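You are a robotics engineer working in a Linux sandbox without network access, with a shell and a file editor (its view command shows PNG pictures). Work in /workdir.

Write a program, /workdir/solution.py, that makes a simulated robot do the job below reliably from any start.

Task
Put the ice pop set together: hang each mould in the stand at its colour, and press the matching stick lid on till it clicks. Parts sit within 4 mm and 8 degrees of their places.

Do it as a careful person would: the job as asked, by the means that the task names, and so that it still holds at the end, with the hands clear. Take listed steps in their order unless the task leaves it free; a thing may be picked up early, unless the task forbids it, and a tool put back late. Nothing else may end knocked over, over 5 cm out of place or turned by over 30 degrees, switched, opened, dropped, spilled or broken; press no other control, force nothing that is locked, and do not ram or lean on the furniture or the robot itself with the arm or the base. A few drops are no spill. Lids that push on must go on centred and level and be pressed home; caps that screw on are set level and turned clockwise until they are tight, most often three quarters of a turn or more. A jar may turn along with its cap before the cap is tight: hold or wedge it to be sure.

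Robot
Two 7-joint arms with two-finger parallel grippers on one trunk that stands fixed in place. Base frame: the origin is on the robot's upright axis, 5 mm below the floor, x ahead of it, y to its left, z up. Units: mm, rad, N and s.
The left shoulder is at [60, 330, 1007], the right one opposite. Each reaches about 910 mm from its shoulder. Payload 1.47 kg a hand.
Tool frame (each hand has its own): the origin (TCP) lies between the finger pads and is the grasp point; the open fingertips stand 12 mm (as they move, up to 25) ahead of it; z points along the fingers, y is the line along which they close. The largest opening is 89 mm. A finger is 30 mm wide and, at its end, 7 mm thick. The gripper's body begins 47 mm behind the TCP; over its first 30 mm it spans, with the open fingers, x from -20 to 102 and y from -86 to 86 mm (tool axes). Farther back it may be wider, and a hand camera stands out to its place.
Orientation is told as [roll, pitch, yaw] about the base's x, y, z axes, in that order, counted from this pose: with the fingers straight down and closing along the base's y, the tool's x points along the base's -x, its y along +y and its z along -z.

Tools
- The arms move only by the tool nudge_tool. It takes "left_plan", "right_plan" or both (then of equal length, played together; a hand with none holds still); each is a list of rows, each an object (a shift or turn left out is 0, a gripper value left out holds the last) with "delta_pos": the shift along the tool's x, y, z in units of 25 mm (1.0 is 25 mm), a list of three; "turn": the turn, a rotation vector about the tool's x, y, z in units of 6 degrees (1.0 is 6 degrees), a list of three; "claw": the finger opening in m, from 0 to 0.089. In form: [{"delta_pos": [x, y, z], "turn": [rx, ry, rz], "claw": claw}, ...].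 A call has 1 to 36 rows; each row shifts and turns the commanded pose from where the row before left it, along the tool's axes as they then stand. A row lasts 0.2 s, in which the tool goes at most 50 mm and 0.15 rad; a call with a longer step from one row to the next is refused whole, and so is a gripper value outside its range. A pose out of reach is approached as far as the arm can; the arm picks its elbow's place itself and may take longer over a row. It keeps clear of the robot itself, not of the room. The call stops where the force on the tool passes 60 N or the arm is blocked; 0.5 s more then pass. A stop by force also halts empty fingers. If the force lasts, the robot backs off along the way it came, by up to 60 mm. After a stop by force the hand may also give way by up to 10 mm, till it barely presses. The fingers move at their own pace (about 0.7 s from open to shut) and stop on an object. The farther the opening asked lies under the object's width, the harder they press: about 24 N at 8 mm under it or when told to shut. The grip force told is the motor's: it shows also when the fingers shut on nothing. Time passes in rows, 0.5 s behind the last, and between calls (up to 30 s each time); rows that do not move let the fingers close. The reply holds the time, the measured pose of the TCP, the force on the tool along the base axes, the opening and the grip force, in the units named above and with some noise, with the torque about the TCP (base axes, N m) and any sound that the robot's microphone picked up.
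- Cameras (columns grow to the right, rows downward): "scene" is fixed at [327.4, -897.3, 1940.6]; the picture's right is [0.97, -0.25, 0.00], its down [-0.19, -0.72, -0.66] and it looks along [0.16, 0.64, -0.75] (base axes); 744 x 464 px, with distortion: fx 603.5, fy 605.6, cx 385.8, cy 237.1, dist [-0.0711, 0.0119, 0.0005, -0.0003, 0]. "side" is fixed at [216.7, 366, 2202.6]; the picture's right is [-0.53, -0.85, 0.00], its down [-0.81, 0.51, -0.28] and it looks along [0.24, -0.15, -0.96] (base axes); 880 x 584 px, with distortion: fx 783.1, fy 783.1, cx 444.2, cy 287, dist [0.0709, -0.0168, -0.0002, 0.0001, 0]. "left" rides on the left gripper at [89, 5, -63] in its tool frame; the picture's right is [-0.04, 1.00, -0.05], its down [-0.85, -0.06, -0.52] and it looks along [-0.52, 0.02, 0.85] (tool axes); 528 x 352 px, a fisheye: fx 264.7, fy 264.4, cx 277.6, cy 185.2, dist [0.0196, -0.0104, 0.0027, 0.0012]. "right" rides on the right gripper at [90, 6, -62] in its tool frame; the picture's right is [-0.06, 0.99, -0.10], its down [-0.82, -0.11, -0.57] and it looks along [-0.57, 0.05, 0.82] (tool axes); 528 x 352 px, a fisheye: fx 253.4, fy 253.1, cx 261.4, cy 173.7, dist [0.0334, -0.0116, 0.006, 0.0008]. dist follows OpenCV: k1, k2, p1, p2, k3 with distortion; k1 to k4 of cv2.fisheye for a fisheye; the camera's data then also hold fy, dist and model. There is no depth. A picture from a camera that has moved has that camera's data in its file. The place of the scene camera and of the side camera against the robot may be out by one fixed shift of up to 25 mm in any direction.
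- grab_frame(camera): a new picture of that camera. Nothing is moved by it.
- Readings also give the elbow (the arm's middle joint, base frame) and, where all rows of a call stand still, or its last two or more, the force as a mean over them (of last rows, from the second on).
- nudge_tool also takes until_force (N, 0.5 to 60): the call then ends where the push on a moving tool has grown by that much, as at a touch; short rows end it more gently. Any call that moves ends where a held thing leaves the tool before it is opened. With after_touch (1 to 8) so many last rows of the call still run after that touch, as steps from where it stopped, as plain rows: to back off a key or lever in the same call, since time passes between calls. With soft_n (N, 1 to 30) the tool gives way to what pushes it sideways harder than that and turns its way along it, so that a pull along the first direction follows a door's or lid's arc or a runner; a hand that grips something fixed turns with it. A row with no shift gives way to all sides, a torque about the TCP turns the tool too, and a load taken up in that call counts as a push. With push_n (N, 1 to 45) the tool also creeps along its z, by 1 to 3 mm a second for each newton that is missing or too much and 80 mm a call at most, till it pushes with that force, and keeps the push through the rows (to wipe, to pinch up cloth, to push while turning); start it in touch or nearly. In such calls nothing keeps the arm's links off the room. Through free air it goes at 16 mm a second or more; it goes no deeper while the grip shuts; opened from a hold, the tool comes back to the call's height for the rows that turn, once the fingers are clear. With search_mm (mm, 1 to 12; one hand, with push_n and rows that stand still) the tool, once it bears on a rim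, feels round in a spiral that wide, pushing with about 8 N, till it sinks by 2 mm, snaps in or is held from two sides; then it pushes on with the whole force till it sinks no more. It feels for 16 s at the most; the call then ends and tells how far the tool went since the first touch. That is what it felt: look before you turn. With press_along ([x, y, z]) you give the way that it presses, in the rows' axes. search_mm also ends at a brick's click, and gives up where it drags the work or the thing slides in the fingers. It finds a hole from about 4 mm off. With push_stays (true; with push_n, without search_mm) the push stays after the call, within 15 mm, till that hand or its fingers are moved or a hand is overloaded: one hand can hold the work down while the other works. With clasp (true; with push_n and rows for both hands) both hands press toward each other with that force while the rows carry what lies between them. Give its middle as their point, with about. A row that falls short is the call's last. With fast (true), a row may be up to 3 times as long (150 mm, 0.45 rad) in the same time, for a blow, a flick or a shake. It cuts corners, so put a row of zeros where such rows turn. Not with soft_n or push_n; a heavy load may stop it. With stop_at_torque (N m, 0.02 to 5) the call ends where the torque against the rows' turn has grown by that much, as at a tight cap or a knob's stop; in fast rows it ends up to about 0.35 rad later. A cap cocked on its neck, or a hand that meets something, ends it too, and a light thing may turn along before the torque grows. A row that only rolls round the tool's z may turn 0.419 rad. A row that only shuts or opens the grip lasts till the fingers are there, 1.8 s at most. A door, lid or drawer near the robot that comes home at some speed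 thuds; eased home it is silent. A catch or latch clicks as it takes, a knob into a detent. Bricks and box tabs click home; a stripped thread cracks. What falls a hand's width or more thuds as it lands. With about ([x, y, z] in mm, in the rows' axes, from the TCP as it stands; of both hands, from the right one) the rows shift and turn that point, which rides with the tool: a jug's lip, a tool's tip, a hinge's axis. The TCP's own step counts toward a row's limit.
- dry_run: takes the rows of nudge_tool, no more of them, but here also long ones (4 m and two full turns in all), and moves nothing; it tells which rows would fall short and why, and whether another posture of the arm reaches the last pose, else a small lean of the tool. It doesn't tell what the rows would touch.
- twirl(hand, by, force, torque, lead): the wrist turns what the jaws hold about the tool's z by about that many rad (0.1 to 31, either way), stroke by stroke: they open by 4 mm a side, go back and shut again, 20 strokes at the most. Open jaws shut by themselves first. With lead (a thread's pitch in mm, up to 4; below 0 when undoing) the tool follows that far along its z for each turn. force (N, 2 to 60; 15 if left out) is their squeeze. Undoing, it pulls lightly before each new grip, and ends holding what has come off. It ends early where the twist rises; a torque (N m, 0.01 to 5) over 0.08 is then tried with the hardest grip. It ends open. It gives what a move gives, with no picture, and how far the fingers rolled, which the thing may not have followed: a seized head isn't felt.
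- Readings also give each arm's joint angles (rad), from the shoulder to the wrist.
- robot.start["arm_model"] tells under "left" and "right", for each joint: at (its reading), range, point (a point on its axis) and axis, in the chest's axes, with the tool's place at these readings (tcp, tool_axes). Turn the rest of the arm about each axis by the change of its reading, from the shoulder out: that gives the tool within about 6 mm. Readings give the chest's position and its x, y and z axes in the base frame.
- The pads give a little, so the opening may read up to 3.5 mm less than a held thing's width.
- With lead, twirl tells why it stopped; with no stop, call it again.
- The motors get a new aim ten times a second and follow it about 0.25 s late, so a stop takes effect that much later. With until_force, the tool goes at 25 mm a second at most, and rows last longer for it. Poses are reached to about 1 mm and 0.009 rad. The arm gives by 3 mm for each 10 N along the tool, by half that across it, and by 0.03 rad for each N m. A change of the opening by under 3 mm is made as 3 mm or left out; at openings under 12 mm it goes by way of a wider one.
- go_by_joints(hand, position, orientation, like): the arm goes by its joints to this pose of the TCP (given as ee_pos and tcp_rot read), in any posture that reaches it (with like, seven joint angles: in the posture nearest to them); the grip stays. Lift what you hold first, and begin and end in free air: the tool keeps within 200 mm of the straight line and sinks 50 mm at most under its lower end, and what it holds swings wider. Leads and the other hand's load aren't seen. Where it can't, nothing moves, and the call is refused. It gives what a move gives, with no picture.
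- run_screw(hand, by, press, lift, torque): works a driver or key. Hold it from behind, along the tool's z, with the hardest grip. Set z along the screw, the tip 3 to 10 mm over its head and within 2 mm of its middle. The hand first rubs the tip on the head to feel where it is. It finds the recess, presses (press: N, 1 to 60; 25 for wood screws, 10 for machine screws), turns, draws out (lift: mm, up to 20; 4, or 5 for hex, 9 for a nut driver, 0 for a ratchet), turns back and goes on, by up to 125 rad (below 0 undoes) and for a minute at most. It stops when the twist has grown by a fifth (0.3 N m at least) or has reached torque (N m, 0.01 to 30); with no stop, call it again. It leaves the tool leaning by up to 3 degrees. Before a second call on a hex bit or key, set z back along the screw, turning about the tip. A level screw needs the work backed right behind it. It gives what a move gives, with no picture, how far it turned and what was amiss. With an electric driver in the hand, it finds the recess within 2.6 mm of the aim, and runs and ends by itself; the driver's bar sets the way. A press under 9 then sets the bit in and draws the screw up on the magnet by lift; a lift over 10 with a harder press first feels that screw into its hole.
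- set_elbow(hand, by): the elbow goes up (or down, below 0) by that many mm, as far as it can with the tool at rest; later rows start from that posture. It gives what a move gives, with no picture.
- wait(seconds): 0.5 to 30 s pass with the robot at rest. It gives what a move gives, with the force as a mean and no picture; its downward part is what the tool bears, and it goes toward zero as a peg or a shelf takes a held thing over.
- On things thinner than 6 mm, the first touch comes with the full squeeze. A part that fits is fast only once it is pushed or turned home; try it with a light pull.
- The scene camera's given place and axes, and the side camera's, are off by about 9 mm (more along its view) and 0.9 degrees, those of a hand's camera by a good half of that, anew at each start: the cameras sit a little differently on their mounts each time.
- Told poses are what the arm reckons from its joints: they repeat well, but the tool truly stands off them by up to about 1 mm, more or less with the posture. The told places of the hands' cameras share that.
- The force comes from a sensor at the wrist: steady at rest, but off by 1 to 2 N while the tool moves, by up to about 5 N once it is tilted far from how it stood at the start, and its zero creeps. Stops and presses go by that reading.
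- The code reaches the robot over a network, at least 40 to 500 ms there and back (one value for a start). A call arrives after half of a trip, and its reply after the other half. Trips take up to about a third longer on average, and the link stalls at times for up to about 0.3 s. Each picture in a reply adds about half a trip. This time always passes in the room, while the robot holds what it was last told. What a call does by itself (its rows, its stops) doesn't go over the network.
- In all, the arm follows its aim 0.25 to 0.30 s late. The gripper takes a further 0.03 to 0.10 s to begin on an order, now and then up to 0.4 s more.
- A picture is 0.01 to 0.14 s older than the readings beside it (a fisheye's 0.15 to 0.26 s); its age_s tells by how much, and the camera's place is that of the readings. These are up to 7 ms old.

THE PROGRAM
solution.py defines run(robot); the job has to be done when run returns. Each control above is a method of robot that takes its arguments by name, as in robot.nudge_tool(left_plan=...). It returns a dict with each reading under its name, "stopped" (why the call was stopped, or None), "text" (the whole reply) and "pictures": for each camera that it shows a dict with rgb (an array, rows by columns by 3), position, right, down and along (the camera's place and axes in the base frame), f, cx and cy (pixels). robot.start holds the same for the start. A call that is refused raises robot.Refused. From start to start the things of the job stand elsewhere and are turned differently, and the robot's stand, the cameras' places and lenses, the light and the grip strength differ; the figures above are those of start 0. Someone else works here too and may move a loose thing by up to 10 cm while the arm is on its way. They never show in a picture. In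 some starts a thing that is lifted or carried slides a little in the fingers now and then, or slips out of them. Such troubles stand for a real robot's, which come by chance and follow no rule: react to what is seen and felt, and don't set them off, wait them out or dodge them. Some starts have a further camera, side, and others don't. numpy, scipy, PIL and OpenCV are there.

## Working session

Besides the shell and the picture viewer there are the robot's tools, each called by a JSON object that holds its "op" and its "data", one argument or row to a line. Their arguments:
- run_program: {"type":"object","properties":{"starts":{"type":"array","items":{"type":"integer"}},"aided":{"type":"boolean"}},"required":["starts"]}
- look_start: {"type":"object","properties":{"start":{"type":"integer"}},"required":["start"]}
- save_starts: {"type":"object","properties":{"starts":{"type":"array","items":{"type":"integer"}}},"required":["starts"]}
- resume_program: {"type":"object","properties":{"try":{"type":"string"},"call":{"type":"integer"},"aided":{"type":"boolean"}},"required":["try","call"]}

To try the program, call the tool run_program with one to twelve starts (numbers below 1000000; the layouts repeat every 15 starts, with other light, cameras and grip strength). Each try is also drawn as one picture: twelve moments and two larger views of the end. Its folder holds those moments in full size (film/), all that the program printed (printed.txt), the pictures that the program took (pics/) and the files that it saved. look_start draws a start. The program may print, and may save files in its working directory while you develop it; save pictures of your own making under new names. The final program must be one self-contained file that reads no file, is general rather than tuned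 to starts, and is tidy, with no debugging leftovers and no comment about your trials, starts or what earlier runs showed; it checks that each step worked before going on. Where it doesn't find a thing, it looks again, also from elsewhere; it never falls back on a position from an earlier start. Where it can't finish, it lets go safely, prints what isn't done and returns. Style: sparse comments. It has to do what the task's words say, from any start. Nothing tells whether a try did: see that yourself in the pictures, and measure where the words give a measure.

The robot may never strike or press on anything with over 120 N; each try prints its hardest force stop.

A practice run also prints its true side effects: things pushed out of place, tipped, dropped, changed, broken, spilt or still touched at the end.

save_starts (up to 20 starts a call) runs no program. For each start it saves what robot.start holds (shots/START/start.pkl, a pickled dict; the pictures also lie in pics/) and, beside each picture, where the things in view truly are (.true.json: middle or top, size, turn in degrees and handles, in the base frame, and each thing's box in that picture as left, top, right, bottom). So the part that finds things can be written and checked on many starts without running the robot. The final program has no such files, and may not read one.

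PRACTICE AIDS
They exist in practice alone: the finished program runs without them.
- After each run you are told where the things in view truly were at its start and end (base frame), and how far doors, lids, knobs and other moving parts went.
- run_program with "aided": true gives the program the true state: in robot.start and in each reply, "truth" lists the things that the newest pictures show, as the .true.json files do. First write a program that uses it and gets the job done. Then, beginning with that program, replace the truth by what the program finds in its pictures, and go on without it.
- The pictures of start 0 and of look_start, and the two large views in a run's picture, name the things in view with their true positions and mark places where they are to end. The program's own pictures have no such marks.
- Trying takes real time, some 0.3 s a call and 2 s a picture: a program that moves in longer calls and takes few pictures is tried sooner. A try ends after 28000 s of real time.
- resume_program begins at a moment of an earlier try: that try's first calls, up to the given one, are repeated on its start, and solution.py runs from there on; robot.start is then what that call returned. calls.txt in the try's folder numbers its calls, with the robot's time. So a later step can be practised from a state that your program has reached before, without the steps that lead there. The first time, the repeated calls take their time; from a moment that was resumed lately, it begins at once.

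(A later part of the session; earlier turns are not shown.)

```bash
cd /workdir && cat src/45_sight.py src/70_rig.py
```

```text
# ---------------------------------------------------------------- finding things

SURE, LIKELY = 0.7, 0.52


class Sight:
    """Fits the shapes to pictures, and learns the cameras' offsets, the set's size and the table's height."""

    def __init__(self):
        self.offsets = {hand: frame() for hand in HANDS}
        self.scale, self.table = 1.0, None
        self.stand, self.rest = Thing("stand", "white"), Thing("rest", "wood")
        self.moulds, self.lids = ({c: Thing(kind, c) for c in COLOURS} for kind in ("mould", "lid"))
        self.parts = [*self.moulds.values(), *self.lids.values()]
        self.things, self.placed = [self.stand, self.rest, *self.parts], set()
        self.random = np.random.default_rng(0)

    def place(self, thing, points):
        return apply(thing.pose, np.asarray(points, float) * self.scale)

    def middle(self, thing):
        return self.place(thing, thing.shape.middle[None])[0]

    def goal(self, part):
        height = PLATE[2] - COLLAR + RIM * (part.kind == "lid")
        slot = SLOTS[self.stand.order.index(part.colour)]
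        return upright(self.stand.pose @ frame(origin=self.scale * np.array([slot, 0, height])))

    def distance(self, thing, points):
        return thing.shape.distance((points - thing.pose[:3, 3]) @ thing.pose[:3, :3] / self.scale) * self.scale

    def others(self, thing=None):
        """All other things with a known pose; what is in the stand moves along with a guess at the stand."""
        others = [other for other in self.things if other.pose is not None and str(other) != str(thing)]
        if str(thing) == "stand" and self.placed:
            move = thing.pose @ inverse(self.stand.pose)
            others = [other.at(move @ other.pose) if other in self.placed else other for other in others]
        return others

    def behind(self, points, thing, eye):
        local = apply(inverse(thing.pose), np.r_[points, [eye]]) / self.scale
        return np.any([solid.hides(local[:-1], local[-1]) for solid in thing.shape.solids], 0)

    def hidden(self, points, thing, eye):
        """Which points lie behind another thing, or in front of something of their own colour."""
        hidden, line = np.zeros(len(points), bool), unit(points - eye)
        for other in self.others(thing):
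            if (norm(np.cross(line, self.middle(other) - eye)) < other.shape.radius * self.scale).any():
                hidden |= self.behind(eye + 2000 * line if other.colour == thing.colour else points, other, eye)
                if other.kind == "stand" and thing.colour in COLOURS:
                    local = apply(inverse(other.pose), np.r_[points, [eye]]) / self.scale - PLATE[2] * UP
                    onto = local[-1] + (local[:-1] - local[-1]) * local[-1, 2] / (local[-1, 2] - local[:-1, 2:] + 1e-9)
                    label = SLOTS[other.order.index(thing.colour)], LABEL_Y
                    hidden |= (abs(onto[:, :2] - label) < np.add(LABEL, 2)).all(1)
        return hidden

    def covered(self, things, view):
        mask = np.zeros(view.open.shape, np.uint8)
        for thing in things:
            for solid in thing.shape.solids:
                points = self.place(thing, solid.wire)
                if view.local(points)[:, 2].min() > 0:
                    cv2.fillConvexPoly(mask, cv2.convexHull(np.rint(view.project(points)).astype(np.int32)), 1)
        return mask > 0

    def silhouette(self, thing, view):
        toward = unit(self.middle(thing) - view.eye)
        axes = swing(view.pose[:3, 2], toward) @ view.pose[:3, :3]
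        hulls = []
        for solid in thing.shape.solids:
            corners = self.place(thing, solid.corners)
            local = (corners - view.eye) @ axes
            flat = local[:, :2] / np.maximum(local[:, 2:], 5) * view.focal[0]
            order = cv2.convexHull(flat.astype(np.float32), clockwise=True, returnPoints=False)[:, 0]
            hulls.append((corners[order], flat[order]))
        pieces = [along_outline(corners, 2.0, flat) for corners, flat in hulls]
        owner = np.concatenate([np.full(len(piece[0]), i) for i, piece in enumerate(pieces)])
        points, tangents, spots = (np.concatenate(column) for column in zip(*pieces))
        keep = np.ones(len(points), bool)
        for i, (_, flat) in enumerate(hulls):
            out = unit(np.roll(flat, -1, 0) - flat)[:, ::-1] * [-1, 1]
            keep &= (owner == i) | ((spots @ out.T - dot(flat, out)).max(1) > 0.3)
        return [(points[keep], tangents[keep], thing.colour)]

    def stand_outlines(self, stand, view):
        eye = apply(inverse(stand.pose), view.eye[None])[0] / self.scale

        def facing(points, tangents):
            return dot(np.cross(tangents, UP), unit(eye - points))

        points, tangents, _ = along_outline(rectangle(PLATE, PLATE[2]), 4)
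        lines = [(points, tangents, facing(points, tangents) < 0, "white")]
        for x, colour in zip(SLOTS, stand.order):
            points, tangents, _ = along_outline(oval(HOLE, PLATE[2])[::-1] + x * EX, 3)
            lines.append((points, tangents, facing(points, tangents) < 0.1, "white"))
            points, tangents, _ = along_outline(rectangle(LABEL, PLATE[2]) + [x, LABEL_Y, 0], 2)
            lines.append((points, tangents, points[:, 1] > LABEL_Y - 3, colour))
        for _, tangents, keep, _ in lines:
            keep &= (abs(tangents[:, 0]) < 0.99) | (np.arange(len(keep)) % 3 == 0)
        return [(self.place(stand, p[keep]), t[keep] @ stand.pose[:3, :3].T, colour) for p, t, keep, colour in lines]

    def measure(self, thing, view, span):
        """Outline points, the edges found for them and how far off these lie, for the points in sight."""
        outlines = (self.stand_outlines if thing.kind == "stand" else self.silhouette)(thing, view)
        found = [(p, *view.edges(p, t, colour, span)) for p, t, colour in outlines if len(p)]
        if not found:
            return np.zeros((0, 3)), np.zeros((0, 3)), np.zeros(0)
        points, planes, off, seen = (np.concatenate(column) for column in zip(*found))
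        seen &= ~self.hidden(points, thing, view.eye)
        return points[seen], planes[seen], off[seen]

    def evidence(self, thing, view, span):
        """Normal equations for shift, turn, scale, camera shift and camera turn from one picture."""
        line, radius = self.middle(thing) - view.eye, thing.shape.radius
        distance, along = norm(line), np.outer(unit(line), unit(line))
        across, zoom = np.eye(3) - along, view.focal[0] / distance
        points, planes, off = self.measure(thing, view, np.clip(np.rint((span + 1) * zoom), 2, 22))
        points, planes = points[np.isfinite(off)], planes[np.isfinite(off)]
        local, arm, pull = view.local(points), points - thing.pose[:3, 3], planes @ view.pose[:3, :3].T
        rows = np.c_[pull, np.cross(arm, pull), dot(arm, pull), -planes, np.cross(planes, local), dot(planes, local)]
        rows *= view.focal[0] / norm(local)[:, None]
        miss = rows[:, -1]
        for _ in range(3):
            weighted = rows / (1 + (miss[:, None] / max(0.5 * span * zoom, 1)) ** 2)
            normal = weighted.T @ weighted
            shift = np.linalg.solve(across @ normal[:3, :3] @ across + 4 * zoom ** 2 * np.eye(3), across @ normal[:3, -1])
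            miss = rows[:, -1] - rows[:, :3] @ shift / max(1, norm(shift) / min(distance / 130, 2))
        close = ramp(distance, 180, 120)
        leeway = (2.5 if self.table is None else 0.9) + 0.35 * zoom + close
        tally = np.array([(abs(miss) < leeway).sum(), len(off)]) * np.sqrt(distance) * (1 - 0.4 * close)
        # one picture tells only so much, least of all about distance and about tilt toward the camera
        slack = block_diag(across / (0.2 + 0.0015 * distance) ** 2 + along * (radius / distance / 1.5) ** 2,
                           across * (radius / 2.5) ** 2 + along * (radius / 0.5) ** 2)
        return normal - normal[:, :6] @ np.linalg.solve(normal[:6, :6] + slack, normal[:6]), tally

    def adjust(self, things, views, spans=(9, 5, 3, 2), calibrate=False, slack=None):
        """Moves things till their outlines lie on the edges in the pictures.

        slack: pose axes and the shifts and turns along them that are likely."""
        anchors = [thing.pose for thing in things]
        shared = 6 * len(things)
        for span in spans:
            system = np.zeros((shared + 15, shared + 15))

            def prior(columns, error, sigma, mix=None):
                rows = np.zeros((len(error), len(system)))
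                rows[:, columns], rows[:, -1] = np.eye(len(error)) if mix is None else mix, error
                rows /= np.reshape(sigma, (-1, 1))
                system[:] += rows.T @ rows

            for i, (thing, anchor) in enumerate(zip(things, anchors)):
                own, tally = 6 * i + np.arange(6), np.zeros(2)
                for view in self.showing(thing, views):
                    normal, count = self.evidence(thing, view, span)
                    columns = np.r_[own, shared, shared + 2 + 6 * HANDS.index(view.hand) + np.arange(6), -1]
                    system[np.ix_(columns, columns)] += normal
                    tally += count
                thing.match, thing.share = tally[0] / (tally[1] + 300), (tally[0] + 60) / (tally[1] + 100)
                prior(own, np.zeros(6), [span] * 3 + [span / 40] * 3)
                if slack is not None:
                    moved = np.r_[thing.pose[:3, 3] - anchor[:3, 3], rotvec(thing.pose[:3, :3] @ anchor[:3, :3].T)]
                    mix = np.kron(np.eye(2), slack[0][:3, :3].T)
                    prior(own, mix @ moved, slack[1], mix)
                if thing.base is not None:
                    prior(own[3:5], np.cross(UP, thing.pose[:3, 2])[:2], 0.003)
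                    if self.table is not None:
                        above = thing.pose[2, 3] - self.table - thing.base * self.scale
                        prior([own[2], shared + 1], [above], 0.7, [[1, -1]])
            prior([shared, shared + 1], [0, 0], [0.02, 5])
            for i, hand in enumerate(HANDS):
                offset = self.offsets[hand]
                prior(shared + 2 + 6 * i + np.arange(6), np.r_[offset[:3, 3], rotvec(offset[:3, :3])], [4] * 3 + [0.008] * 3)
            size = len(system) - 1 if calibrate else shared
            step = -np.linalg.solve(system[:size, :size], system[:size, -1])
            for thing, (shift, turn) in zip(things, step[:shared].reshape(-1, 2, 3)):
                thing.pose = frame(rot(turn) @ thing.pose[:3, :3], thing.pose[:3, 3] + shift)
            if calibrate:
                self.scale, self.table = self.scale * (1 + step[shared]), self.table + step[shared + 1]
                for hand, (shift, turn) in zip(HANDS, step[shared + 2:].reshape(-1, 2, 3)):
                    self.offsets[hand] = self.offsets[hand] @ frame(rot(turn), shift)

    def showing(self, thing, views):
        skin = self.place(thing, thing.shape.skin[::7])
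        return [v for v in views if norm(v.eye - skin.mean(0)) < 750 and v.shows(skin).mean() > 0.15]

    def spots(self, colour, views, low, high, most=7):
        """Places in a box where the pictures agree on a colour."""
        axes = [np.arange(a, b + 1, 8) for a, b in zip(low, high)]
        points, shape = grid(*axes).astype(np.float32), [len(a) for a in axes]
        hits, seen = np.zeros(len(points)), np.zeros(len(points))
        for view in views:
            key = (tuple(low), tuple(high))
            if view.fields.get("box", (None,))[0] != key:
                flat = np.ravel_multi_index(view.index(view.project(points)), view.open.shape)
                view.fields["box"] = key, flat.astype(np.int32)
            index = view.fields["box"][1]
            seen += view.open.ravel()[index]
            hits += ((view.nearness(colour) < 2.5) & view.open).ravel()[index]
        votes = ndimage.gaussian_filter((ramp(hits / (seen + 0.5), 0.35, 0.8) * (hits > 1)).reshape(shape), 1.6)
        peaks = np.flatnonzero((votes == ndimage.maximum_filter(votes, 7)) & (votes > 0.02))
        return points[peaks[np.argsort(-votes.ravel()[peaks])][:most]].astype(float)

    def misfit(self, poses, marks, views, blobs=None):
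        """How far, in mm, marked points of each pose lie from their colours, and blobs of colour from them."""
        total, weight = np.full(len(poses), 3.0), 0.5
        for view in views:
            size = norm(poses[:, :3, 3] - view.eye)[:, None] / view.focal[0]
            for points, colour in marks:
                pixels = view.project(apply(poses, points * self.scale))
                index = view.index(pixels)
                far = view.nearness(colour)[index] * size
                if blobs:
                    far = np.where(blobs[view][1][index], np.minimum(far, 2), far)
                total += (12 * far / (far + 8) * view.open[index]).mean(1)
                weight = weight + view.open[index].mean(1)
            if blobs and len(blobs[view][0]):
                far = cdist(blobs[view][0], pixels.reshape(-1, 2)).reshape(-1, *pixels.shape[:2]).min(2).T
                far = np.maximum(far * size - 4, 0)
                total += (12 * far / (far + 8)).mean(1)
                weight = weight + 1
        return total / weight

    def blob(self, part, view, spot):
        """Some pixels of the patch of colour that a spot lies in, and where other things may hide it."""
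        rows, columns = np.nonzero(view.masks[part.colour] & view.open)
        pixels = np.c_[columns, rows]
        rays = view.rays(pixels) @ view.pose[:3, :3].T
        away = norm(np.cross(rays, spot - view.eye))
        patches = ndimage.label(view.masks[part.colour])[0][rows, columns]
        keep = np.isin(patches, patches[away < 12]) & (away < 75)
        for mate in self.others(part):
            if mate.colour == part.colour:
                keep &= ~self.behind(view.eye + 2000 * rays, mate, view.eye)
        return pixels[keep][::1 + keep.sum() // 40], self.covered(self.others(part), view)

    def climb(self, poses, marks, views, pivot, level, keep=12, blobs=None):
        """Improves the likeliest poses by trial and gives those that differ, best first."""
        cost, pivot = self.misfit(poses, marks, views, blobs)[:, None], frame(origin=pivot * self.scale)
        for size in (8, 7, 5, 4, 3, 2.5, 2, 1.5):
            poses = poses[np.argsort(cost.min(1))[:int(np.ceil(keep * size / 5))]]
            trial = self.random.normal(size=(len(poses), 24, 2, 3)) * size * self.random.random((len(poses), 24, 2, 1))
            trial[:, 0] = 0
            turn = trial[:, :, 1] * (UP / 90 if level else 1 / 35)
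            turn = rot(turn.reshape(-1, 3)).reshape(len(poses), -1, 3, 3)
            centred = (poses @ pivot)[:, None]
            tried = frame(turn @ centred[..., :3, :3], centred[..., :3, 3] + trial[:, :, 0]) @ inverse(pivot)
            cost = self.misfit(tried.reshape(-1, 4, 4), marks, views, blobs).reshape(len(poses), -1)
            poses = tried[np.arange(len(poses)), cost.argmin(1)]
        distinct = []
        for i in np.argsort(cost.min(1)):
            if cost[i].min() < 4 and not any(alike(poses[i], pose, 15, 0.4) for pose in distinct):
                distinct.append(poses[i])
        return distinct

    def stand_guesses(self, views, box):
        top = PLATE[2]
        plate = np.r_[grid([-113, -57, 0, 57, 113], [-30, 0, 38], [top]), grid(SLOTS, [38], [top])]
        labels = [grid([x - 12, x, x + 12], [LABEL_Y], [top]) for x in SLOTS]
        turns = frame(rot(np.radians(np.arange(0, 360, 10))[:, None] * UP))
        if self.stand.pose is not None:
            marks = [(plate, "white"), *zip(labels, self.stand.order)]
            marks += [(grid([x], [-18, 0, 18], [top + 12]), colour) for x, colour in zip(SLOTS, self.stand.order)
                      if self.moulds[colour] in self.placed]
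            steps = range(-144, 145, 16)
            seeds = shifted(self.stand.pose @ turns[np.arange(-5, 6), None], grid(steps, steps, [0])).reshape(-1, 4, 4)
            for pose in self.climb(seeds, marks, views, top * UP, True, keep=8)[:3]:
                yield self.stand.at(pose), views
        marks = [(plate, "white"), (np.concatenate(labels), "label")]
        for spot in np.concatenate([self.spots(colour, views, *box) for colour in ("purple", "green")]):
            seeds = np.concatenate([shifted(turns, spot) @ frame(origin=-label[1] * self.scale) for label in labels])
            for pose, slots in itertools.product(self.climb(seeds, marks, views, top * UP, True, keep=6)[:2], (0, 1, -1)):
                stand = self.stand.at(pose @ frame(origin=slots * np.diff(SLOTS)[0] * self.scale * EX))
                cost = [{c: self.misfit(stand.pose[None], [(label, c)], views)[0] for c in COLOURS} for label in labels]
                stand.order = min(itertools.permutations(COLOURS), key=lambda o: sum(k[c] for k, c in zip(cost, o)))
                if sorted(k[c] for k, c in zip(cost, stand.order))[2] < 6:
                    yield stand, views

    def rest_guesses(self, views, box):
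        skin = self.rest.shape.skin
        marks = [(skin[::9], "coloured"), (skin[4::19], "wood")]
        turns = frame(rot(np.radians(np.arange(0, 180, 10))[:, None] * UP))
        for spot in self.spots("wood", views, *box):
            seeds = shifted(turns, [*spot[:2], self.table])[:, None] @ frame(origin=grid(range(-100, 101, 20), [-20, 0, 20], [0]))
            for pose in self.climb(seeds.reshape(-1, 4, 4), marks, views, 0 * UP, True, keep=5)[:2]:
                yield self.rest.at(pose), views

    def part_guesses(self, part, views, box):
        shape = part.shape
        yaws = rot(np.radians(np.arange(0, 360, 15))[:, None] * UP)
        turns = [yaws[:12], yaws[:12] @ TOOL_DOWN]
        for tilt, roll in itertools.product((30, 55, 78, 106, 135), (0, 45, 90, 135)):
            turns.append(yaws[::1 if roll == 0 else 2] @ rot(np.radians(tilt) * EY) @ rot(np.radians(roll) * UP))
        turns = frame(np.concatenate(turns)) @ frame(origin=-(shape.heart + 7 * UP) * self.scale)
        flip = frame(TOOL_DOWN, 2 * shape.heart * self.scale)
        marks = [(shape.marks, part.colour)]
        mates = [other for other in self.others(part) if other.colour == part.colour]
        for spot in self.spots(part.colour, views, *box):
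            near = [v for v in views if v.shows(spot[None])[0]]
            near = sorted(near, key=lambda v: norm(v.eye - spot) + 20 * v.nearness(part.colour)[v.index(v.project(spot))])[:6]
            if len(near) < 2 or any(self.distance(mate, spot) < 0 for mate in mates):
                continue
            blobs = {view: self.blob(part, view, spot) for view in near}
            poses = self.climb(shifted(turns, spot), marks, near, shape.heart, False, 12, blobs)[:3]
            for pose in poses[:1]:
                poses += [pose @ flip, pose @ frame(rot(0.6 * UP)), pose @ frame(rot(-0.6 * UP))]
            for pose in poses + self.climb(shifted(turns[:12], spot), marks, near, shape.heart, True, 3, blobs)[:1]:
                yield part.at(pose), near

    def credit(self, thing):
        """How well a fit matches, less what speaks against its pose."""
        if thing.pose is None or thing.kind in ("stand", "rest"):
            return thing.match
        sunk = self.table - self.place(thing, thing.shape.skin)[:, 2].min()
        return thing.match - 0.4 * ramp(sunk, 4, 15) - 0.25 * (thing.kind == "lid" and thing.pose[2, 2] < -0.85)

    def find(self, thing, views, box):
        """The best fit of a thing anywhere in a box, in whatever way it stands or lies."""
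        if thing.kind in ("mould", "lid"):
            guesses = self.part_guesses(thing, views, box)
        else:
            guesses = (self.stand_guesses if thing is self.stand else self.rest_guesses)(views, box)
        best = thing.at(None)
        for guess, near in guesses:
            self.adjust([guess], near, (9, 6, 5) if self.table is None else (9, 5, 3, 2))
            best = max(best, guess, key=self.credit)
        if best.pose is not None:
            self.adjust([best], sorted(self.showing(best, views), key=lambda v: -self.agreement(best, v))[:6], (4, 3, 2))
        return best

    def accept(self, thing, fit, views):
        """Takes over a fit, and levels a part that stands on the table or in the rest."""
        level = thing.at(fit.pose)
        level.base = IN_REST if thing.kind == "lid" else 0
        if views and fit.base is None and fit.pose[2, 2] > 0.985:
            if abs(fit.pose[2, 3] - self.table - level.base * self.scale) < 5.5:
                self.adjust([fit, level], views, (3, 2, 2))
                fit = level if level.match > fit.match - 0.15 else fit
        thing.pose, thing.order, thing.base, thing.match = fit.pose, fit.order, fit.base, fit.match
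        for part in self.placed:
            part.pose = self.goal(part)

    def find_all(self, things, views, box):
        """Finds things afresh; where a mould and its lid both fit badly, they may have been taken for each other."""
        def attempt(order):
            for thing in order:
                thing.pose, thing.match = None, 0
            for thing in order:
                fit = self.find(thing, views, box)
                if self.credit(fit) > 0.45:
                    self.accept(thing, fit, views)
            return sum(thing.match for thing in order)

        attempt(things)
        for colour in COLOURS:
            pair = [self.moulds[colour], self.lids[colour]]
            first = sum(part.match for part in pair)
            if set(pair) <= set(things) and first < 2 * SURE and attempt(pair[::-1]) < first:
                attempt(pair)

    def confirm(self, thing, views, least):
        """Tells whether a thing is still about where it was, and refines its pose if so."""
        fit = thing.at(thing.pose)
        fit.base = thing.base
        tilt = 0.7 / thing.shape.radius
        self.adjust([fit], views, (6, 4, 3, 2), slack=(frame(), [2, 2, 0.7, tilt, tilt, 3 * tilt]))
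        if fit.share > least:
            self.accept(thing, fit, [])
        return fit.share > least

    def refresh(self, views, skip):
        """Follows up any other thing that has visibly left its place."""
        for thing in self.others(skip):
            fit, centre = thing.at(thing.pose), self.middle(thing)
            near = [view for view in views if norm(view.eye - centre) < 480]
            self.adjust([fit], near, (3, 2), slack=(frame(), [1.5] * 3 + [0.03] * 3))
            if thing not in self.placed and fit.share < (0.4 if thing in self.parts else LIKELY):
                fit = self.find(thing, views, self.around(centre, 140))
                if self.credit(fit) > SURE:
                    self.accept(thing, fit, views)

    def around(self, centre, reach):
        return (*(centre[:2] - reach), self.table), (*(centre[:2] + reach), self.table + 150)

    def agreement(self, thing, view):
        hits, points = self.evidence(thing, view, 3)[1]
        return hits / (points + 300)


# ---------------------------------------------------------------- the robot

ROW_SHIFT, ROW_TURN, MOST_ROWS = 42, 0.13, 36


def as_rows(steps):
    return [{"delta_pos": (step[:3, 3] / 25).tolist(), "turn": (np.degrees(rotvec(step[:3, :3])) / 6).tolist()}
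            for step in steps]


class Rig:
    """The robot's controls and latest readings, and what its hands hold."""

    def __init__(self, robot, sight):
        self.robot, self.sight, self.state = robot, sight, dict(robot.start)
        self.arms = {hand: Arm(robot.start, hand) for hand in HANDS}
        self.loads = {}
        self.clicks = 0
        self.mounts = {hand: inverse(self.tool(hand)) @ self.view(hand).told for hand in HANDS}

    def tool(self, hand):
        turn = Rotation.from_euler("xyz", self.state[f"{hand}_tcp_rot"]).as_matrix()
        return frame(turn @ TOOL_DOWN, self.state[f"{hand}_ee_pos"])

    def joints(self, hand):
        return np.array(self.state[f"{hand}_joint angles"])

    def wound_up(self, hand):
        """Whether the shoulder has turned round toward its stop, away from the posture that the planner counts on."""
        turn, usual = self.joints(hand)[0], self.arms[hand].solve(self.tool(hand)[None])[0][0, 0]
        return abs(turn) > 2 and abs(turn - usual) > 1

    def opening(self, hand):
        return float(np.clip(self.state[f"{hand}_gripper_width"], 0, 89))

    def force(self, hand):
        return np.array(self.state[f"{hand}_wrist_force"])

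    def spheres(self, hand, opening=None):
        """The hand and its load as spheres in tool axes."""
        spheres = hand_spheres(self.opening(hand) if opening is None else opening)
        if hand in self.loads:
            load = self.loads[hand]
            marks = apply(load.pose, load.part.shape.marks * self.sight.scale)
            spheres = np.r_[spheres, np.c_[marks, np.full(len(marks), 3)]]
        return spheres

    def body(self, hand):
        """A whole arm as spheres in the base frame."""
        _, centres, radii = self.arms[hand].forward(self.joints(hand)[None])
        spheres = hand_spheres(self.opening(hand))
        spheres = spheres[spheres[:, 3] > 2] + [0, 0, 0, 2]
        return np.r_[np.c_[centres[0], radii], np.c_[apply(self.tool(hand), spheres[:, :3]), spheres[:, 3]]]

    def view(self, hand, reply=None):
        picture = (reply or self.robot.grab_frame(camera=hand))["pictures"][hand]
        view = View(picture, hand, self.tool(hand), self.opening(hand), self.sight.offsets)
        view.block(self.body(OTHER[hand]))
        return view

    def call(self, control, **arguments):
        try:
            reply = control(**arguments)
        except self.robot.Refused as refusal:
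            raise Stuck(f"the robot refused a move: {refusal}") from None
        self.state.update(reply)
        self.clicks += any(sound in str(reply.get("heard")) for sound in ("snap", "click"))
        for hand, load in list(self.loads.items()):
            load.part.pose = self.tool(hand) @ load.pose
            if self.opening(hand) < 2 or (reply["stopped"] and self.opening(hand) < load.width - 5):
                del self.loads[hand]
                load.part.pose = frame(rot(np.pi / 2 * EY), [*load.part.pose[:2, 3], self.sight.table + 18])
                raise Trouble(f"the {load.part} slipped out of the {hand} hand")
        return reply["stopped"]

    def steps(self, hand, legs, pace):
        """Steps in the tool's own frame that lead through legs of poses, of even length within each leg."""
        rows = [self.tool(hand)]
        for leg in legs:
            poses = np.array([rows[-1], *leg])
            lengths = [max(np.divide(gap(a, b), (ROW_SHIFT, ROW_TURN))) + 1e-6 for a, b in zip(poses, poses[1:])]
            marks = np.r_[0, np.cumsum(lengths)]
            stops = np.linspace(0, marks[-1], 2 + int(marks[-1] / pace))[1:]
            rows.extend(frame(Slerp(marks, Rotation.from_matrix(poses[:, :3, :3]))(stops).as_matrix(),
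                              np.transpose([np.interp(stops, marks, poses[:, i, 3]) for i in range(3)])))
        return inverse(rows[:-1]) @ rows[1:]

    def can_follow(self, hand, *legs):
        steps = self.steps(hand, legs, max(1, len(self.steps(hand, legs, 1)) / (MOST_ROWS - len(legs))))
        try:
            reply = self.robot.dry_run(**{f"{hand}_plan": as_rows(steps)})
        except self.robot.Refused:
            return False
        return "short by" not in reply["text"]

    def play(self, hand, steps, opening=None, **options):
        """Runs steps, and tells why the robot stopped early if it did."""
        rows = as_rows(steps) + [{}]
        if opening is not None:
            rows[0]["claw"] = min(opening, 89) / 1000
        for first in range(0, len(rows), MOST_ROWS):
            stopped = self.call(self.robot.nudge_tool, **{f"{hand}_plan": rows[first:first + MOST_ROWS]}, **options)
            if stopped:
                return stopped
        return None

    def follow(self, hand, *legs, pace=1.0, **options):
        return self.play(hand, self.steps(hand, legs, pace), **options)

    def jaws(self, hand, opening):
        self.call(self.robot.nudge_tool, **{f"{hand}_plan": [{"claw": min(opening, 89) / 1000}, {}]})

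    def swing_to(self, hand, pose):
        """Goes to a pose by the joints, into the posture that the planner counts on."""
        angles = Rotation.from_matrix(pose[:3, :3] @ TOOL_DOWN).as_euler("xyz")
        self.call(self.robot.go_by_joints, hand=hand, position=pose[:3, 3].tolist(), orientation=angles.tolist(),
                  like=self.arms[hand].solve(pose[None])[0][0].tolist())


class Load:
    """A part in a hand: its pose in the tool's frame, whether that is well known, and the opening that holds it."""

    def __init__(self, part, pose, sure, width, final):
        self.part, self.pose, self.sure, self.width, self.final = part, pose, sure, width, final

    @property
    def grip(self):
        return Grip(inverse(self.pose), self.width, final=self.final)
```

```bash
cd /workdir && cat src/30_shapes.py; cat dev/rec.py; cat dev/g.sh; cat dev/moved.py; cat dev/build.sh; ls dev
```

```text
# ---------------------------------------------------------------- shapes
# Sizes are nominal; the size of the set at hand is measured as one common factor.

RIM, COLLAR, COLLAR_TOP = 86.25, 68.3, 71.3
STICK, PLUG, TRAY, HANDLE, IN_REST = 59.0, 7.1, 7.6, 47.2, 73.0
PLATE = np.array([123.5, 46.35, 76.2])
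SLOTS = 56.55 * np.array([-1.5, -0.5, 0.5, 1.5])
HOLE, LABEL, LABEL_Y = (14.1, 26.15), (20.35, 5.15), -39.3


def oval(half, z, corners=7):
    """Outline of an oval with straight sides along y, anticlockwise."""
    t = np.linspace(0, np.pi, 2 * corners - 1)
    end = np.c_[half[0] * np.cos(t), half[1] - half[0] + half[0] * np.sin(t)]
    return np.c_[np.r_[end, -end], np.full(2 * len(t), z)]


def rectangle(half, z):
    return np.array([[1, -1, 1], [1, 1, 1], [-1, 1, 1], [-1, -1, 1]]) * [half[0], half[1], z]


class Solid:
    """A box, or an oval that tapers, between two heights."""

    def __init__(self, low, high, half, top=None, at=(0, 0)):
        self.low, self.high, self.round, self.at = low, high, top is not None, np.array([*at, 0.0])
        self.half, self.top = np.array(half, float), np.array(top if self.round else half, float)
        outline = oval if self.round else rectangle
        self.corners = np.r_[outline(self.half, low), outline(self.top, high)] + self.at
        self.wire = np.r_[self.corners, self.skin(40)]

    def distance(self, points):
        z = points[..., 2]
        half = self.half + (self.top - self.half) * ramp(z, self.low, self.high)[..., None]
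        radius = half[..., 0] * self.round
        q = abs(points[..., :2] - self.at[:2]) - half + radius[..., None]
        side = norm(np.maximum(q, 0)) + np.minimum(np.maximum(q[..., 0], q[..., 1]), 0) - radius
        end = np.maximum(self.low - z, z - self.high)
        return np.hypot(np.maximum(side, 0), np.maximum(end, 0)) + np.minimum(np.maximum(side, end), 0)

    def hides(self, points, eye):
        x, y = self.top + 0.5 - np.array([0, 0.15 * self.top[0] * self.round])
        bounds = np.array([[-x, -y, self.low], [x, y, self.high]]) + self.at
        crossings = (bounds[:, None] - eye) / (points - eye + 1e-9)
        enters, leaves = crossings.min(0).max(1), crossings.max(0).min(1)
        return (enters < leaves) & (enters < 0.998) & (leaves > 0)

    def skin(self, spacing):
        low, high = np.split(self.corners, 2)
        rings = np.linspace(low, high, 2 + int((self.high - self.low) / spacing))
        return np.concatenate([along_outline(ring, spacing)[0] for ring in rings])


def along_outline(corners, spacing, measure=None):
    """Evenly spaced points and their tangents on a closed polygon, and where on its sides they lie."""
    measure = corners if measure is None else measure
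    lengths = norm(np.roll(measure, -1, 0) - measure) + 1e-9
    ends = np.cumsum(lengths)
    count = max(4, int(ends[-1] / spacing))
    at = (np.arange(count) + 0.5) * ends[-1] / count
    side = np.searchsorted(ends, at)
    t = (1 - (ends[side] - at) / lengths[side])[:, None]
    step = np.roll(corners, -1, 0)[side] - corners[side]
    return corners[side] + step * t, unit(step), measure[side] * (1 - t) + np.roll(measure, -1, 0)[side] * t


class Shape:
    def __init__(self, spacing, *solids):
        self.solids = solids
        self.skin = np.concatenate([solid.skin(spacing) for solid in solids])
        self.middle = np.array([0, 0, (self.skin[:, 2].min() + self.skin[:, 2].max()) / 2])
        self.radius = norm(self.skin - self.middle).max()
        self.marks = self.skin[:1]
        while len(self.marks) < 64:
            self.marks = np.r_[self.marks, [self.skin[cdist(self.skin, self.marks).min(1).argmax()]]]
        self.heart = self.marks.mean(0) * UP

    def distance(self, points):
        return np.min([solid.distance(points) for solid in self.solids], 0)


SHAPES = {
    "mould": Shape(11, Solid(0.7, RIM, (10.85, 23.1), (13.8, 26.1)),
                   Solid(COLLAR, COLLAR_TOP, (17.45, 29.75), (17.45, 29.75))),
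    "lid": Shape(8, Solid(-STICK, -PLUG, (1.6, 6.5), (1.6, 6.5)), Solid(-PLUG, 0, (8.9, 20.8), (12.4, 25)),
                 Solid(0, TRAY, (16.2, 28.2), (18.2, 30.5)), Solid(2, HANDLE, (3.8, 11.5), (3.8, 11.5))),
    "stand": Shape(15, Solid(72, PLATE[2], PLATE[:2]), Solid(0, 4, PLATE[:2]),
                   Solid(52, 72, (PLATE[0], 2), at=(0, 2 - PLATE[1])),
                   *(Solid(4, 72, (2, PLATE[1]), at=(s * (PLATE[0] - 2), 0)) for s in (1, -1))),
    "rest": Shape(15, Solid(0, 8, (118.2, 46.4)), Solid(57.5, 65.7, (118.2, 31)),
                  *(Solid(8, 57.5, (5, 31), at=(s * 113.2, 0)) for s in (1, -1))),
}


def tip_ahead(opening):
    """How far the fingertips stand ahead of the TCP."""
    return np.sqrt(55 ** 2 - (opening / 2 - 9) ** 2) - 30


def hand_spheres(opening):
    """Spheres (x, y, z, radius) that fill the hand, in tool axes."""
    y, tip = opening / 2, tip_ahead(opening)
    link = np.arcsin((y - 9) / 55) + 0.42
    knee = np.array([0, 35 + 50 * np.sin(link), 50 * np.cos(link) - 91, 8])
    outer = np.array([0, y + 26, tip - 61, 9])
    finger = np.r_[grid([-11.5, -4, 4, 11.5], [y + 3.5], tip - np.array([3.5, 10, 17, 25, 33]), [3.5]),
                   grid([-14, 14], [y + 1, y + 6], [tip - 1], [1]),
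                   grid([-4, 4], [y + 7], tip - np.array([15, 25, 35]), [6.5]),
                   grid([-7, 7], [y + 11], [tip - 46], [9]),
                   [[0, y + 18, tip - 53, 9], outer, knee]]
    body = np.r_[grid([0], [-30, 0, 30], [-68], [22]), grid([-14, 14], [-44, -15, 15, 44], [-55], [8]),
                 grid([0], [-22, 22], [-95], [30]), grid([0], [-12, 12], [-130], [36]),
                 grid([0], [0], [-165, -205, -245], [44]), grid([-46], [-8, 8], [-90, -110], [14]),
                 [[0, -42, -165, 14], [92, 5, -82, 23], [70, 3, -102, 9], [50, 2, -116, 9]]]
    return np.r_[finger, finger * [1, -1, 1, 1], body]


class Thing:
    """A part of the set, the stand or the rest, with its pose as last seen.

    base: its height above the table where it is known to stand level.
    share: how much of its outline in sight lay on edges; match: the same, but low where little was in sight."""

    def __init__(self, kind, colour, pose=None):
        self.kind, self.colour, self.pose = kind, colour, pose
        self.shape = SHAPES[kind]
        self.base = 0 if kind in ("stand", "rest") else None
        self.match = self.share = 0.0
        self.order = COLOURS

    def at(self, pose):
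        twin = Thing(self.kind, self.colour, pose)
        twin.order = self.order
        return twin

    def __str__(self):
        return self.kind if self.kind in ("stand", "rest") else f"{self.colour} {self.kind}"




# ======== dev recorder
import pickle, time, traceback
np.set_printoptions(precision=1, suppress=True, linewidth=200)
def _gname(g): return ('R' if abs(g.pose[2,1])>.5 else 'F' if abs(g.pose[0,1])>.5 else 'E' if g.final else 'T' if g.width>40 else 'S')+str(int(round(g.lean*np.sign(g.pose[2,0]+1e-6))))
def _tname(t): return {'stand':'mould stand','rest':'wooden lid rest','mould':t.colour+' ice pop mould','lid':t.colour+' stick lid'}[t.kind]
_print = print
def run(robot):
    global print
    job = Job(robot); rig, S = job.rig, job.sight; pics = []; T = {}; n = [0]; out = open('log.txt', 'w'); moves = []
    def say(*a): _print(f"[{n[0]} p{len(pics)} t{rig.state['clock']:.0f}]", *a, file=out, flush=True)
    def print(*a): say('>>>', *a); _print(*a)
    def terr(t):
        if t.pose is None or _tname(t) not in T: return ''
        g=T[_tname(t)]; R=t.pose[:3,:3]; tilt=np.degrees(np.arccos(np.clip(R[2,2],-1,1)))
        yaw=np.degrees(np.arctan2(R[1,0],R[0,0])) if tilt<30 else np.degrees(np.arctan2(-R[0,1],R[1,1]))
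        return 'err' + str(np.r_[S.middle(t)-g['centre'],(yaw-g['yaw']+90)%180-90,tilt-g['tilt']])
    def where(t): return 'None' if t.pose is None else f"{S.middle(t)} tilt {np.degrees(np.arccos(np.clip(t.pose[2,2],-1,1))):.0f} m{t.match:.2f}"
    def rel(a, b): d = inverse(a) @ b; return np.r_[d[:3, 3], np.degrees(rotvec(d[:3, :3]))]
    def wrap(obj, name, after, before=None):
        f = getattr(obj, name)
        def g(*a, **k):
            b = before(*a, **k) if before else None
            r = f(*a, **k); after(r, b, *a, **k); return r
        setattr(obj, name, g)
    view0 = rig.view
    def view(hand):
        r = robot.grab_frame(camera=hand); n[0] += 1
        for t in r.get('truth', []): T[t['name']] = t
        p = dict(r['pictures'][hand]); p['rgb'] = cv2.imencode('.png', p['rgb'])[1]
        pics.append(dict(pic=p, hand=hand, tool=rig.tool(hand), opening=rig.opening(hand), truth=dict(T), call=n[0], cal=(dict(S.offsets), S.scale, S.table),
                         things=[(t.pose, t.order, t.base) for t in S.things], by=traceback.extract_stack()[-2].name, other=rig.body(OTHER[hand]),
                         placed=[str(t) for t in S.placed], loads={h: (str(l.part), l.pose, l.sure, l.width) for h, l in rig.loads.items()}, joints=rig.joints(hand)))
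        return view0(hand, r)
    rig.view = view
    def count(*a, **k): n[0] += 1
    def called(r, b, control, **k):
        if r and 'as much as was asked' not in r: say('STOP', r[:160])
        if 'heard' in rig.state: say('heard', rig.state.pop('heard'))
        if not any('plan' in x for x in k): say('swing', k['hand'])
        moves.append((n[0], {h: (rig.tool(h), rig.joints(h), rig.force(h), rig.opening(h)) for h in HANDS}))
    wrap(rig, 'call', called, count)
    wrap(rig, 'can_follow', lambda r, b, h, *a: r or say('cannot follow', h, rig.joints(h)), count)
    last = {}
    wrap(S, 'adjust', lambda r, b, things, *a, **k: last.update({str(t): t for t in things}))
    def surveyed(r, b):
        say('survey scale', round(S.scale * 247, 1), 'table', round(S.table, 1), T.get('mould stand', {}).get('foot_top_z'), *[np.r_[o[:3,3],np.degrees(rotvec(o[:3,:3]))] for o in S.offsets.values()])
        for t in S.things: say('    ', t, where(t), terr(t))
    wrap(job, 'survey', surveyed)
    wrap(job, 'locate', lambda r, b, t, **k: say('locate', t, where(t), terr(t)))
    wrap(S, 'find', lambda r, b, t, *a: job.planner.clutter and say('FIND', t, where(r), terr(r)))
    wrap(S, 'confirm', lambda r, b, t, *a: say('confirm', t, r, round(last[str(t)].share, 2), rel(b, t.pose), terr(t)), lambda t, *a: t.pose)
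    wrap(job, 'inspect', lambda r, b, h, v: say('inspect', len(v), r, 'SLID' * bool(np.any(gap(b[0], rig.loads[h].pose) > np.array([2.5, .05]))), [(round(float(S.agreement(rig.loads[h].part, x)), 2), int(norm(x.eye - S.middle(rig.loads[h].part)))) for x in v], rel(b[0], rig.loads[h].pose), terr(rig.loads[h].part)), lambda h, v: (rig.loads[h].pose,))
    wrap(job, 'seated', lambda r, b, t, v: say('seated', t, r, round(last[str(t)].share, 2), rel(S.goal(t), last[str(t)].pose)))
    wrap(job.planner, 'route', lambda r, b, t, *a: say('ROUTE', t, round(r[0], 1), [(l[0], _gname(l[1]), l[4]) for l in r[1]]))
    def pathed(r, b, hand, tool, target, sp, load, other):
        ps = np.concatenate(r); m = job.planner.margins(apply(ps, sp[:, :3]), sp[:, 3], load, 45)
        if m.min() < 8: say('tight path', hand, m.min(1), m[0, [0, -1]])
    wrap(job.planner, 'path', pathed)
    wrap(rig, 'jaws', lambda r, b, h, o: o or say('closed', rig.opening(h), rig.force(h)))
    wrap(job, 'hang', lambda r, b, h, p: say('hang', r, rel(p, rig.loads[h].part.pose), rig.force(h)))
    trace = []
    wrap(rig, 'play', lambda r, b, h, *a, **k: trace.append((rig.tool(h)[:3, 3], rig.force(h), rig.clicks)))
    def pressed(r, b, h, p):
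        dz = rig.loads[h].part.pose[2, 3] - p[2, 3] - rig.tool(h)[2, 3]
        say('press', r, ' '.join(f"{x[2]+dz:.1f}:{f[2]:.0f}/{norm(f[:2]):.0f}{'*' * (c > trace[0][2])}" for x, f, c in trace[::2 if r else 1]))
    wrap(job, 'push_home', pressed, lambda *a: trace.clear())
    wrap(job.planner, 'shove', lambda r, b, t, *a: say('DRAG', t, r and (r[0], r[2], np.degrees(np.arccos(-r[1][2, 2])).round()), S.middle(t)))
    wrap(job, 'push_clear', lambda r, b, t, h, tool, shift: say('drawn', ' '.join(f"{x - tool[:3, 3]}{f}" for x, f, c in trace[:2])), lambda *a: trace.clear())
    wrap(rig, 'wound_up', lambda r, b, h: r and say('wound', h, rig.joints(h)))
    if globals().get('MISCHIEF'):
        loc, dragged = job.locate, set()
        def locate(t, again=True):
            loc(t, again=again)
            if again and t in S.parts and t not in dragged and S.middle(t)[2] < S.table + 33:
                dragged.add(t); d = job.planner.shove(t)
                if d: job.push_clear(t, *d); loc(t)
        job.locate = locate
        rng = np.random.default_rng(int(rig.tool('left')[0, 3] * 1000)); put = job.put_in_place
        victims = {S.moulds[c] for c in rng.choice(COLOURS, 3, False)} | {S.lids[c] for c in rng.choice(COLOURS, 2, False)}
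        def mischief(hand, goal):
            part = rig.loads[hand].part
            if part in victims:
                victims.discard(part)
                off = S.stand.pose[:3, :3] @ [rng.uniform(-30, 30), rng.uniform(20, 85), 0]
                off *= -np.sign(off @ (goal[:3, 3] - rig.arms[hand].shoulder))
                job.carry(hand, shifted(goal, off) @ frame(rot(rng.normal(0, .12, 3))), 95)
                say('MISCHIEF', part); rig.jaws(hand, 80); rig.jaws(hand, 0)
            put(hand, goal)
        job.put_in_place = mischief
    try:
        job.work()
    except Trouble as trouble:
        print(f"Cannot go on: {trouble}.")
    except Exception:
        print(traceback.format_exc())
    finally:
        pickle.dump(dict(pics=pics, moves=moves, start={k: v for k, v in robot.start.items() if k != 'pictures'}), open('log.pkl', 'wb'))
        job.finish(); say('cpu', round(time.process_time()))
#!/bin/sh
# usage: g.sh run before  -> context before each setback
grep -B${2:-8} -A${3:-0} '>>> [^A]' /workdir/runs/$1*/log.txt | cut -c1-${4:-200}
from lib import *
for run in sorted(sum([glob.glob(f'/workdir/runs/{r}*') for r in sys.argv[1:]],[])):
    L=loadlog(run); last={}; held=set(); out=[]
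    for i,e in enumerate(L['pics']):
        held|={l[0] for l in e['loads'].values()}
        for n,t in e['truth'].items():
            c=np.array(t['centre'],float); name=n.replace('ice pop ','').replace('stick ','')
            if n in last and norm(c-last[n])>6 and name not in held: out.append(f"p{i+1}({e['by']}) {name} {(c-last[n]).round()}")
            last[n]=c
    print(run[14:],out[:6])
#!/bin/sh
cd /workdir; cat src/*.py > solution.py; [ "$1" = dev ] && cat dev/rec.py >> solution.py; [ "$2" = drop ] && echo "MISCHIEF = True" >> solution.py; python3 -m py_compile solution.py && wc -l solution.py
base.py
build.sh
c.py
dims.py
exp_travel.py
g.sh
kin0.py
lib.py
mont.py
moved.py
rec.py
rect.py
show.py
slides.py
sub.py
survey_run.py
t.py
t_clut.py
t_clut2.py
t_drop.py
t_edge.py
t_insp.py
t_insp_all.py
t_mem.py
t_plan.py
t_press.py
t_room.py
t_shove.py
t_vis.py
v.py
x_push.py
```

```bash
cd /workdir && export OMP_NUM_THREADS=1 && ls runs | tail -20; grep -n 'MISCHIEF\|DRAG\|drawn\|>>>\|ROUTE\|swing\|wound\|cannot follow\|STOP' runs/020_start308/log.txt | cut -c1-220 | head -70
```

```text
017_start308
017_start309
017_start310
017_start311
018_start300
018_start306
018_start312
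018_start313
018_start314
018_start315
018_start317
018_start321
019_start305
019_start312
019_start314
019_start321
020_start301
020_start305
020_start308
020_start321
1:[3 p0 t7] swing left
2:[4 p0 t10] swing right
3:[69 p19 t124] wound left [ 2.7 -1.  -2.1  1.5 -1.1  0.6  1.2]
4:[69 p19 t124] wound left [ 2.7 -1.  -2.1  1.5 -1.1  0.6  1.2]
5:[72 p19 t131] swing left
18:[87 p24 t153] ROUTE pink mould 0.9 [('left', 'F40', 'goal')]
22:[97 p26 t168] MISCHIEF pink mould
23:[99 p26 t170] >>> Setback: the pink mould slipped out of the left hand.
26:[105 p28 t178] ROUTE green mould 0.7 [('left', 'F30', 'goal')]
30:[115 p30 t193] MISCHIEF green mould
31:[117 p30 t196] >>> Setback: the green mould slipped out of the left hand.
34:[123 p32 t203] ROUTE purple mould 0.8 [('left', 'F30', 'goal')]
43:[152 p40 t249] ROUTE orange mould 0.7 [('left', 'F30', 'goal')]
47:[162 p42 t264] MISCHIEF orange mould
48:[164 p42 t267] >>> Setback: the orange mould slipped out of the left hand.
56:[191 p51 t323] DRAG orange mould ('left', array([-57.,   0.,   0.]), np.float64(0.0)) [639.  303.2 745.5]
57:[196 p51 t335] drawn [ 0.3  0.9 54.5][-0.1  0.3 -0.3] [ 0.1 -1.3 -0.6][-0.2  0.1 -0.7]
62:[205 p54 t346] ROUTE orange mould 7.8 [('left', 'T65', 'table')]
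68:[226 p59 t380] ROUTE orange mould 1.2 [('left', 'F30', 'goal')]
77:[255 p67 t424] DRAG green mould ('left', array([-87.,   0.,   0.]), np.float64(19.0)) [676.8 145.2 745.9]
78:[260 p67 t439] drawn [-6.3  0.1 53.7][-0.4  0.  -0.4] [-0.1  0.7 -0.3][-0.3  0.  -0.5]
80:[266 p69 t445] ROUTE green mould 6.7 [('right', 'T-65', 'air'), ('left', 'F-40', 'goal')]
92:[311 p80 t525] ROUTE pink mould 20.0 [('left', 'T65', 'table')]
96:[320 p82 t542] cannot follow left [ 0.7  0.7 -0.5  1.8  1.9  0.5  2.3]
97:[321 p82 t542] cannot follow left [ 0.7  0.7 -0.5  1.8  1.9  0.5  2.3]
98:[324 p82 t546] cannot follow left [ 1.3  0.8 -1.7  1.5  1.6  1.2  3.1]
99:[325 p82 t546] cannot follow left [ 1.3  0.8 -1.7  1.5  1.6  1.2  3.1]
100:[328 p82 t548] cannot follow left [ 1.3  0.8 -1.7  1.5  1.6  1.2  3.1]
101:[329 p82 t548] cannot follow left [ 1.3  0.8 -1.7  1.5  1.6  1.2  3.1]
102:[332 p82 t549] cannot follow left [ 1.3  0.8 -1.7  1.5  1.6  1.2  3.1]
103:[332 p82 t549] >>> Setback: the left hand cannot get to where it is needed.
104:[332 p82 t549] ROUTE pink mould 7.5 [('left', 'T65', 'table')]
105:[333 p82 t549] cannot follow left [ 1.3  0.8 -1.7  1.5  1.6  1.2  3.1]
106:[337 p82 t553] cannot follow left [ 1.3  0.8 -1.7  1.5  1.6  1.2  3.1]
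107:[338 p82 t553] cannot follow left [ 1.3  0.8 -1.7  1.5  1.6  1.2  3.1]
108:[341 p82 t555] cannot follow left [ 1.3  0.8 -1.7  1.5  1.6  1.2  3.1]
109:[342 p82 t555] cannot follow left [ 1.3  0.8 -1.7  1.5  1.6  1.2  3.1]
110:[345 p82 t556] cannot follow left [ 1.3  0.8 -1.7  1.5  1.6  1.2  3.1]
111:[345 p82 t556] >>> Setback: the left hand cannot get to where it is needed.
112:[346 p82 t556] cannot follow left [ 1.3  0.8 -1.7  1.5  1.6  1.2  3.1]
113:[350 p82 t559] cannot follow left [ 1.3  0.8 -1.7  1.5  1.6  1.2  3.1]
114:[351 p82 t559] cannot follow left [ 1.3  0.8 -1.7  1.5  1.6  1.2  3.1]
115:[354 p82 t560] cannot follow left [ 1.3  0.8 -1.7  1.5  1.6  1.2  3.1]
116:[355 p82 t560] cannot follow left [ 1.3  0.8 -1.7  1.5  1.6  1.2  3.1]
117:[358 p82 t562] cannot follow left [ 1.3  0.8 -1.7  1.5  1.6  1.2  3.1]
118:[359 p82 t562] cannot follow left [ 1.3  0.8 -1.7  1.5  1.6  1.2  3.1]
119:[363 p82 t564] cannot follow left [ 1.3  0.8 -1.7  1.5  1.6  1.2  3.1]
120:[364 p82 t564] cannot follow left [ 1.3  0.8 -1.7  1.5  1.6  1.2  3.1]
121:[367 p82 t566] cannot follow left [ 1.3  0.8 -1.7  1.5  1.6  1.2  3.1]
122:[368 p82 t566] cannot follow left [ 1.3  0.8 -1.7  1.5  1.6  1.2  3.1]
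123:[371 p82 t567] cannot follow left [ 1.3  0.8 -1.7  1.5  1.6  1.2  3.1]
124:[372 p82 t567] cannot follow left [ 1.3  0.8 -1.7  1.5  1.6  1.2  3.1]
125:[376 p82 t569] cannot follow left [ 1.3  0.8 -1.7  1.5  1.6  1.2  3.1]
126:[377 p82 t569] cannot follow left [ 1.3  0.8 -1.7  1.5  1.6  1.2  3.1]
127:[380 p82 t571] cannot follow left [ 1.3  0.8 -1.7  1.5  1.6  1.2  3.1]
128:[381 p82 t571] cannot follow left [ 1.3  0.8 -1.7  1.5  1.6  1.2  3.1]
129:[384 p82 t572] cannot follow left [ 1.3  0.8 -1.7  1.5  1.6  1.2  3.1]
130:[384 p82 t572] ROUTE pink mould 8.7 [('left', 'T65', 'table')]
131:[385 p82 t572] cannot follow left [ 1.3  0.8 -1.7  1.5  1.6  1.2  3.1]
132:[389 p82 t576] cannot follow left [ 1.3  0.8 -1.7  1.5  1.6  1.2  3.1]
133:[390 p82 t576] cannot follow left [ 1.3  0.8 -1.7  1.5  1.6  1.2  3.1]
134:[393 p82 t578] cannot follow left [ 1.3  0.8 -1.7  1.5  1.6  1.2  3.1]
135:[394 p82 t578] cannot follow left [ 1.3  0.8 -1.7  1.5  1.6  1.2  3.1]
136:[397 p82 t579] cannot follow left [ 1.3  0.8 -1.7  1.5  1.6  1.2  3.1]
137:[397 p82 t579] >>> Setback: the left hand cannot get to where it is needed.
138:[398 p82 t579] cannot follow left [ 1.3  0.8 -1.7  1.5  1.6  1.2  3.1]
139:[402 p82 t581] cannot follow left [ 1.3  0.8 -1.7  1.5  1.6  1.2  3.1]
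140:[403 p82 t581] cannot follow left [ 1.3  0.8 -1.7  1.5  1.6  1.2  3.1]
141:[406 p82 t583] cannot follow left [ 1.3  0.8 -1.7  1.5  1.6  1.2  3.1]
142:[407 p82 t583] cannot follow left [ 1.3  0.8 -1.7  1.5  1.6  1.2  3.1]
```

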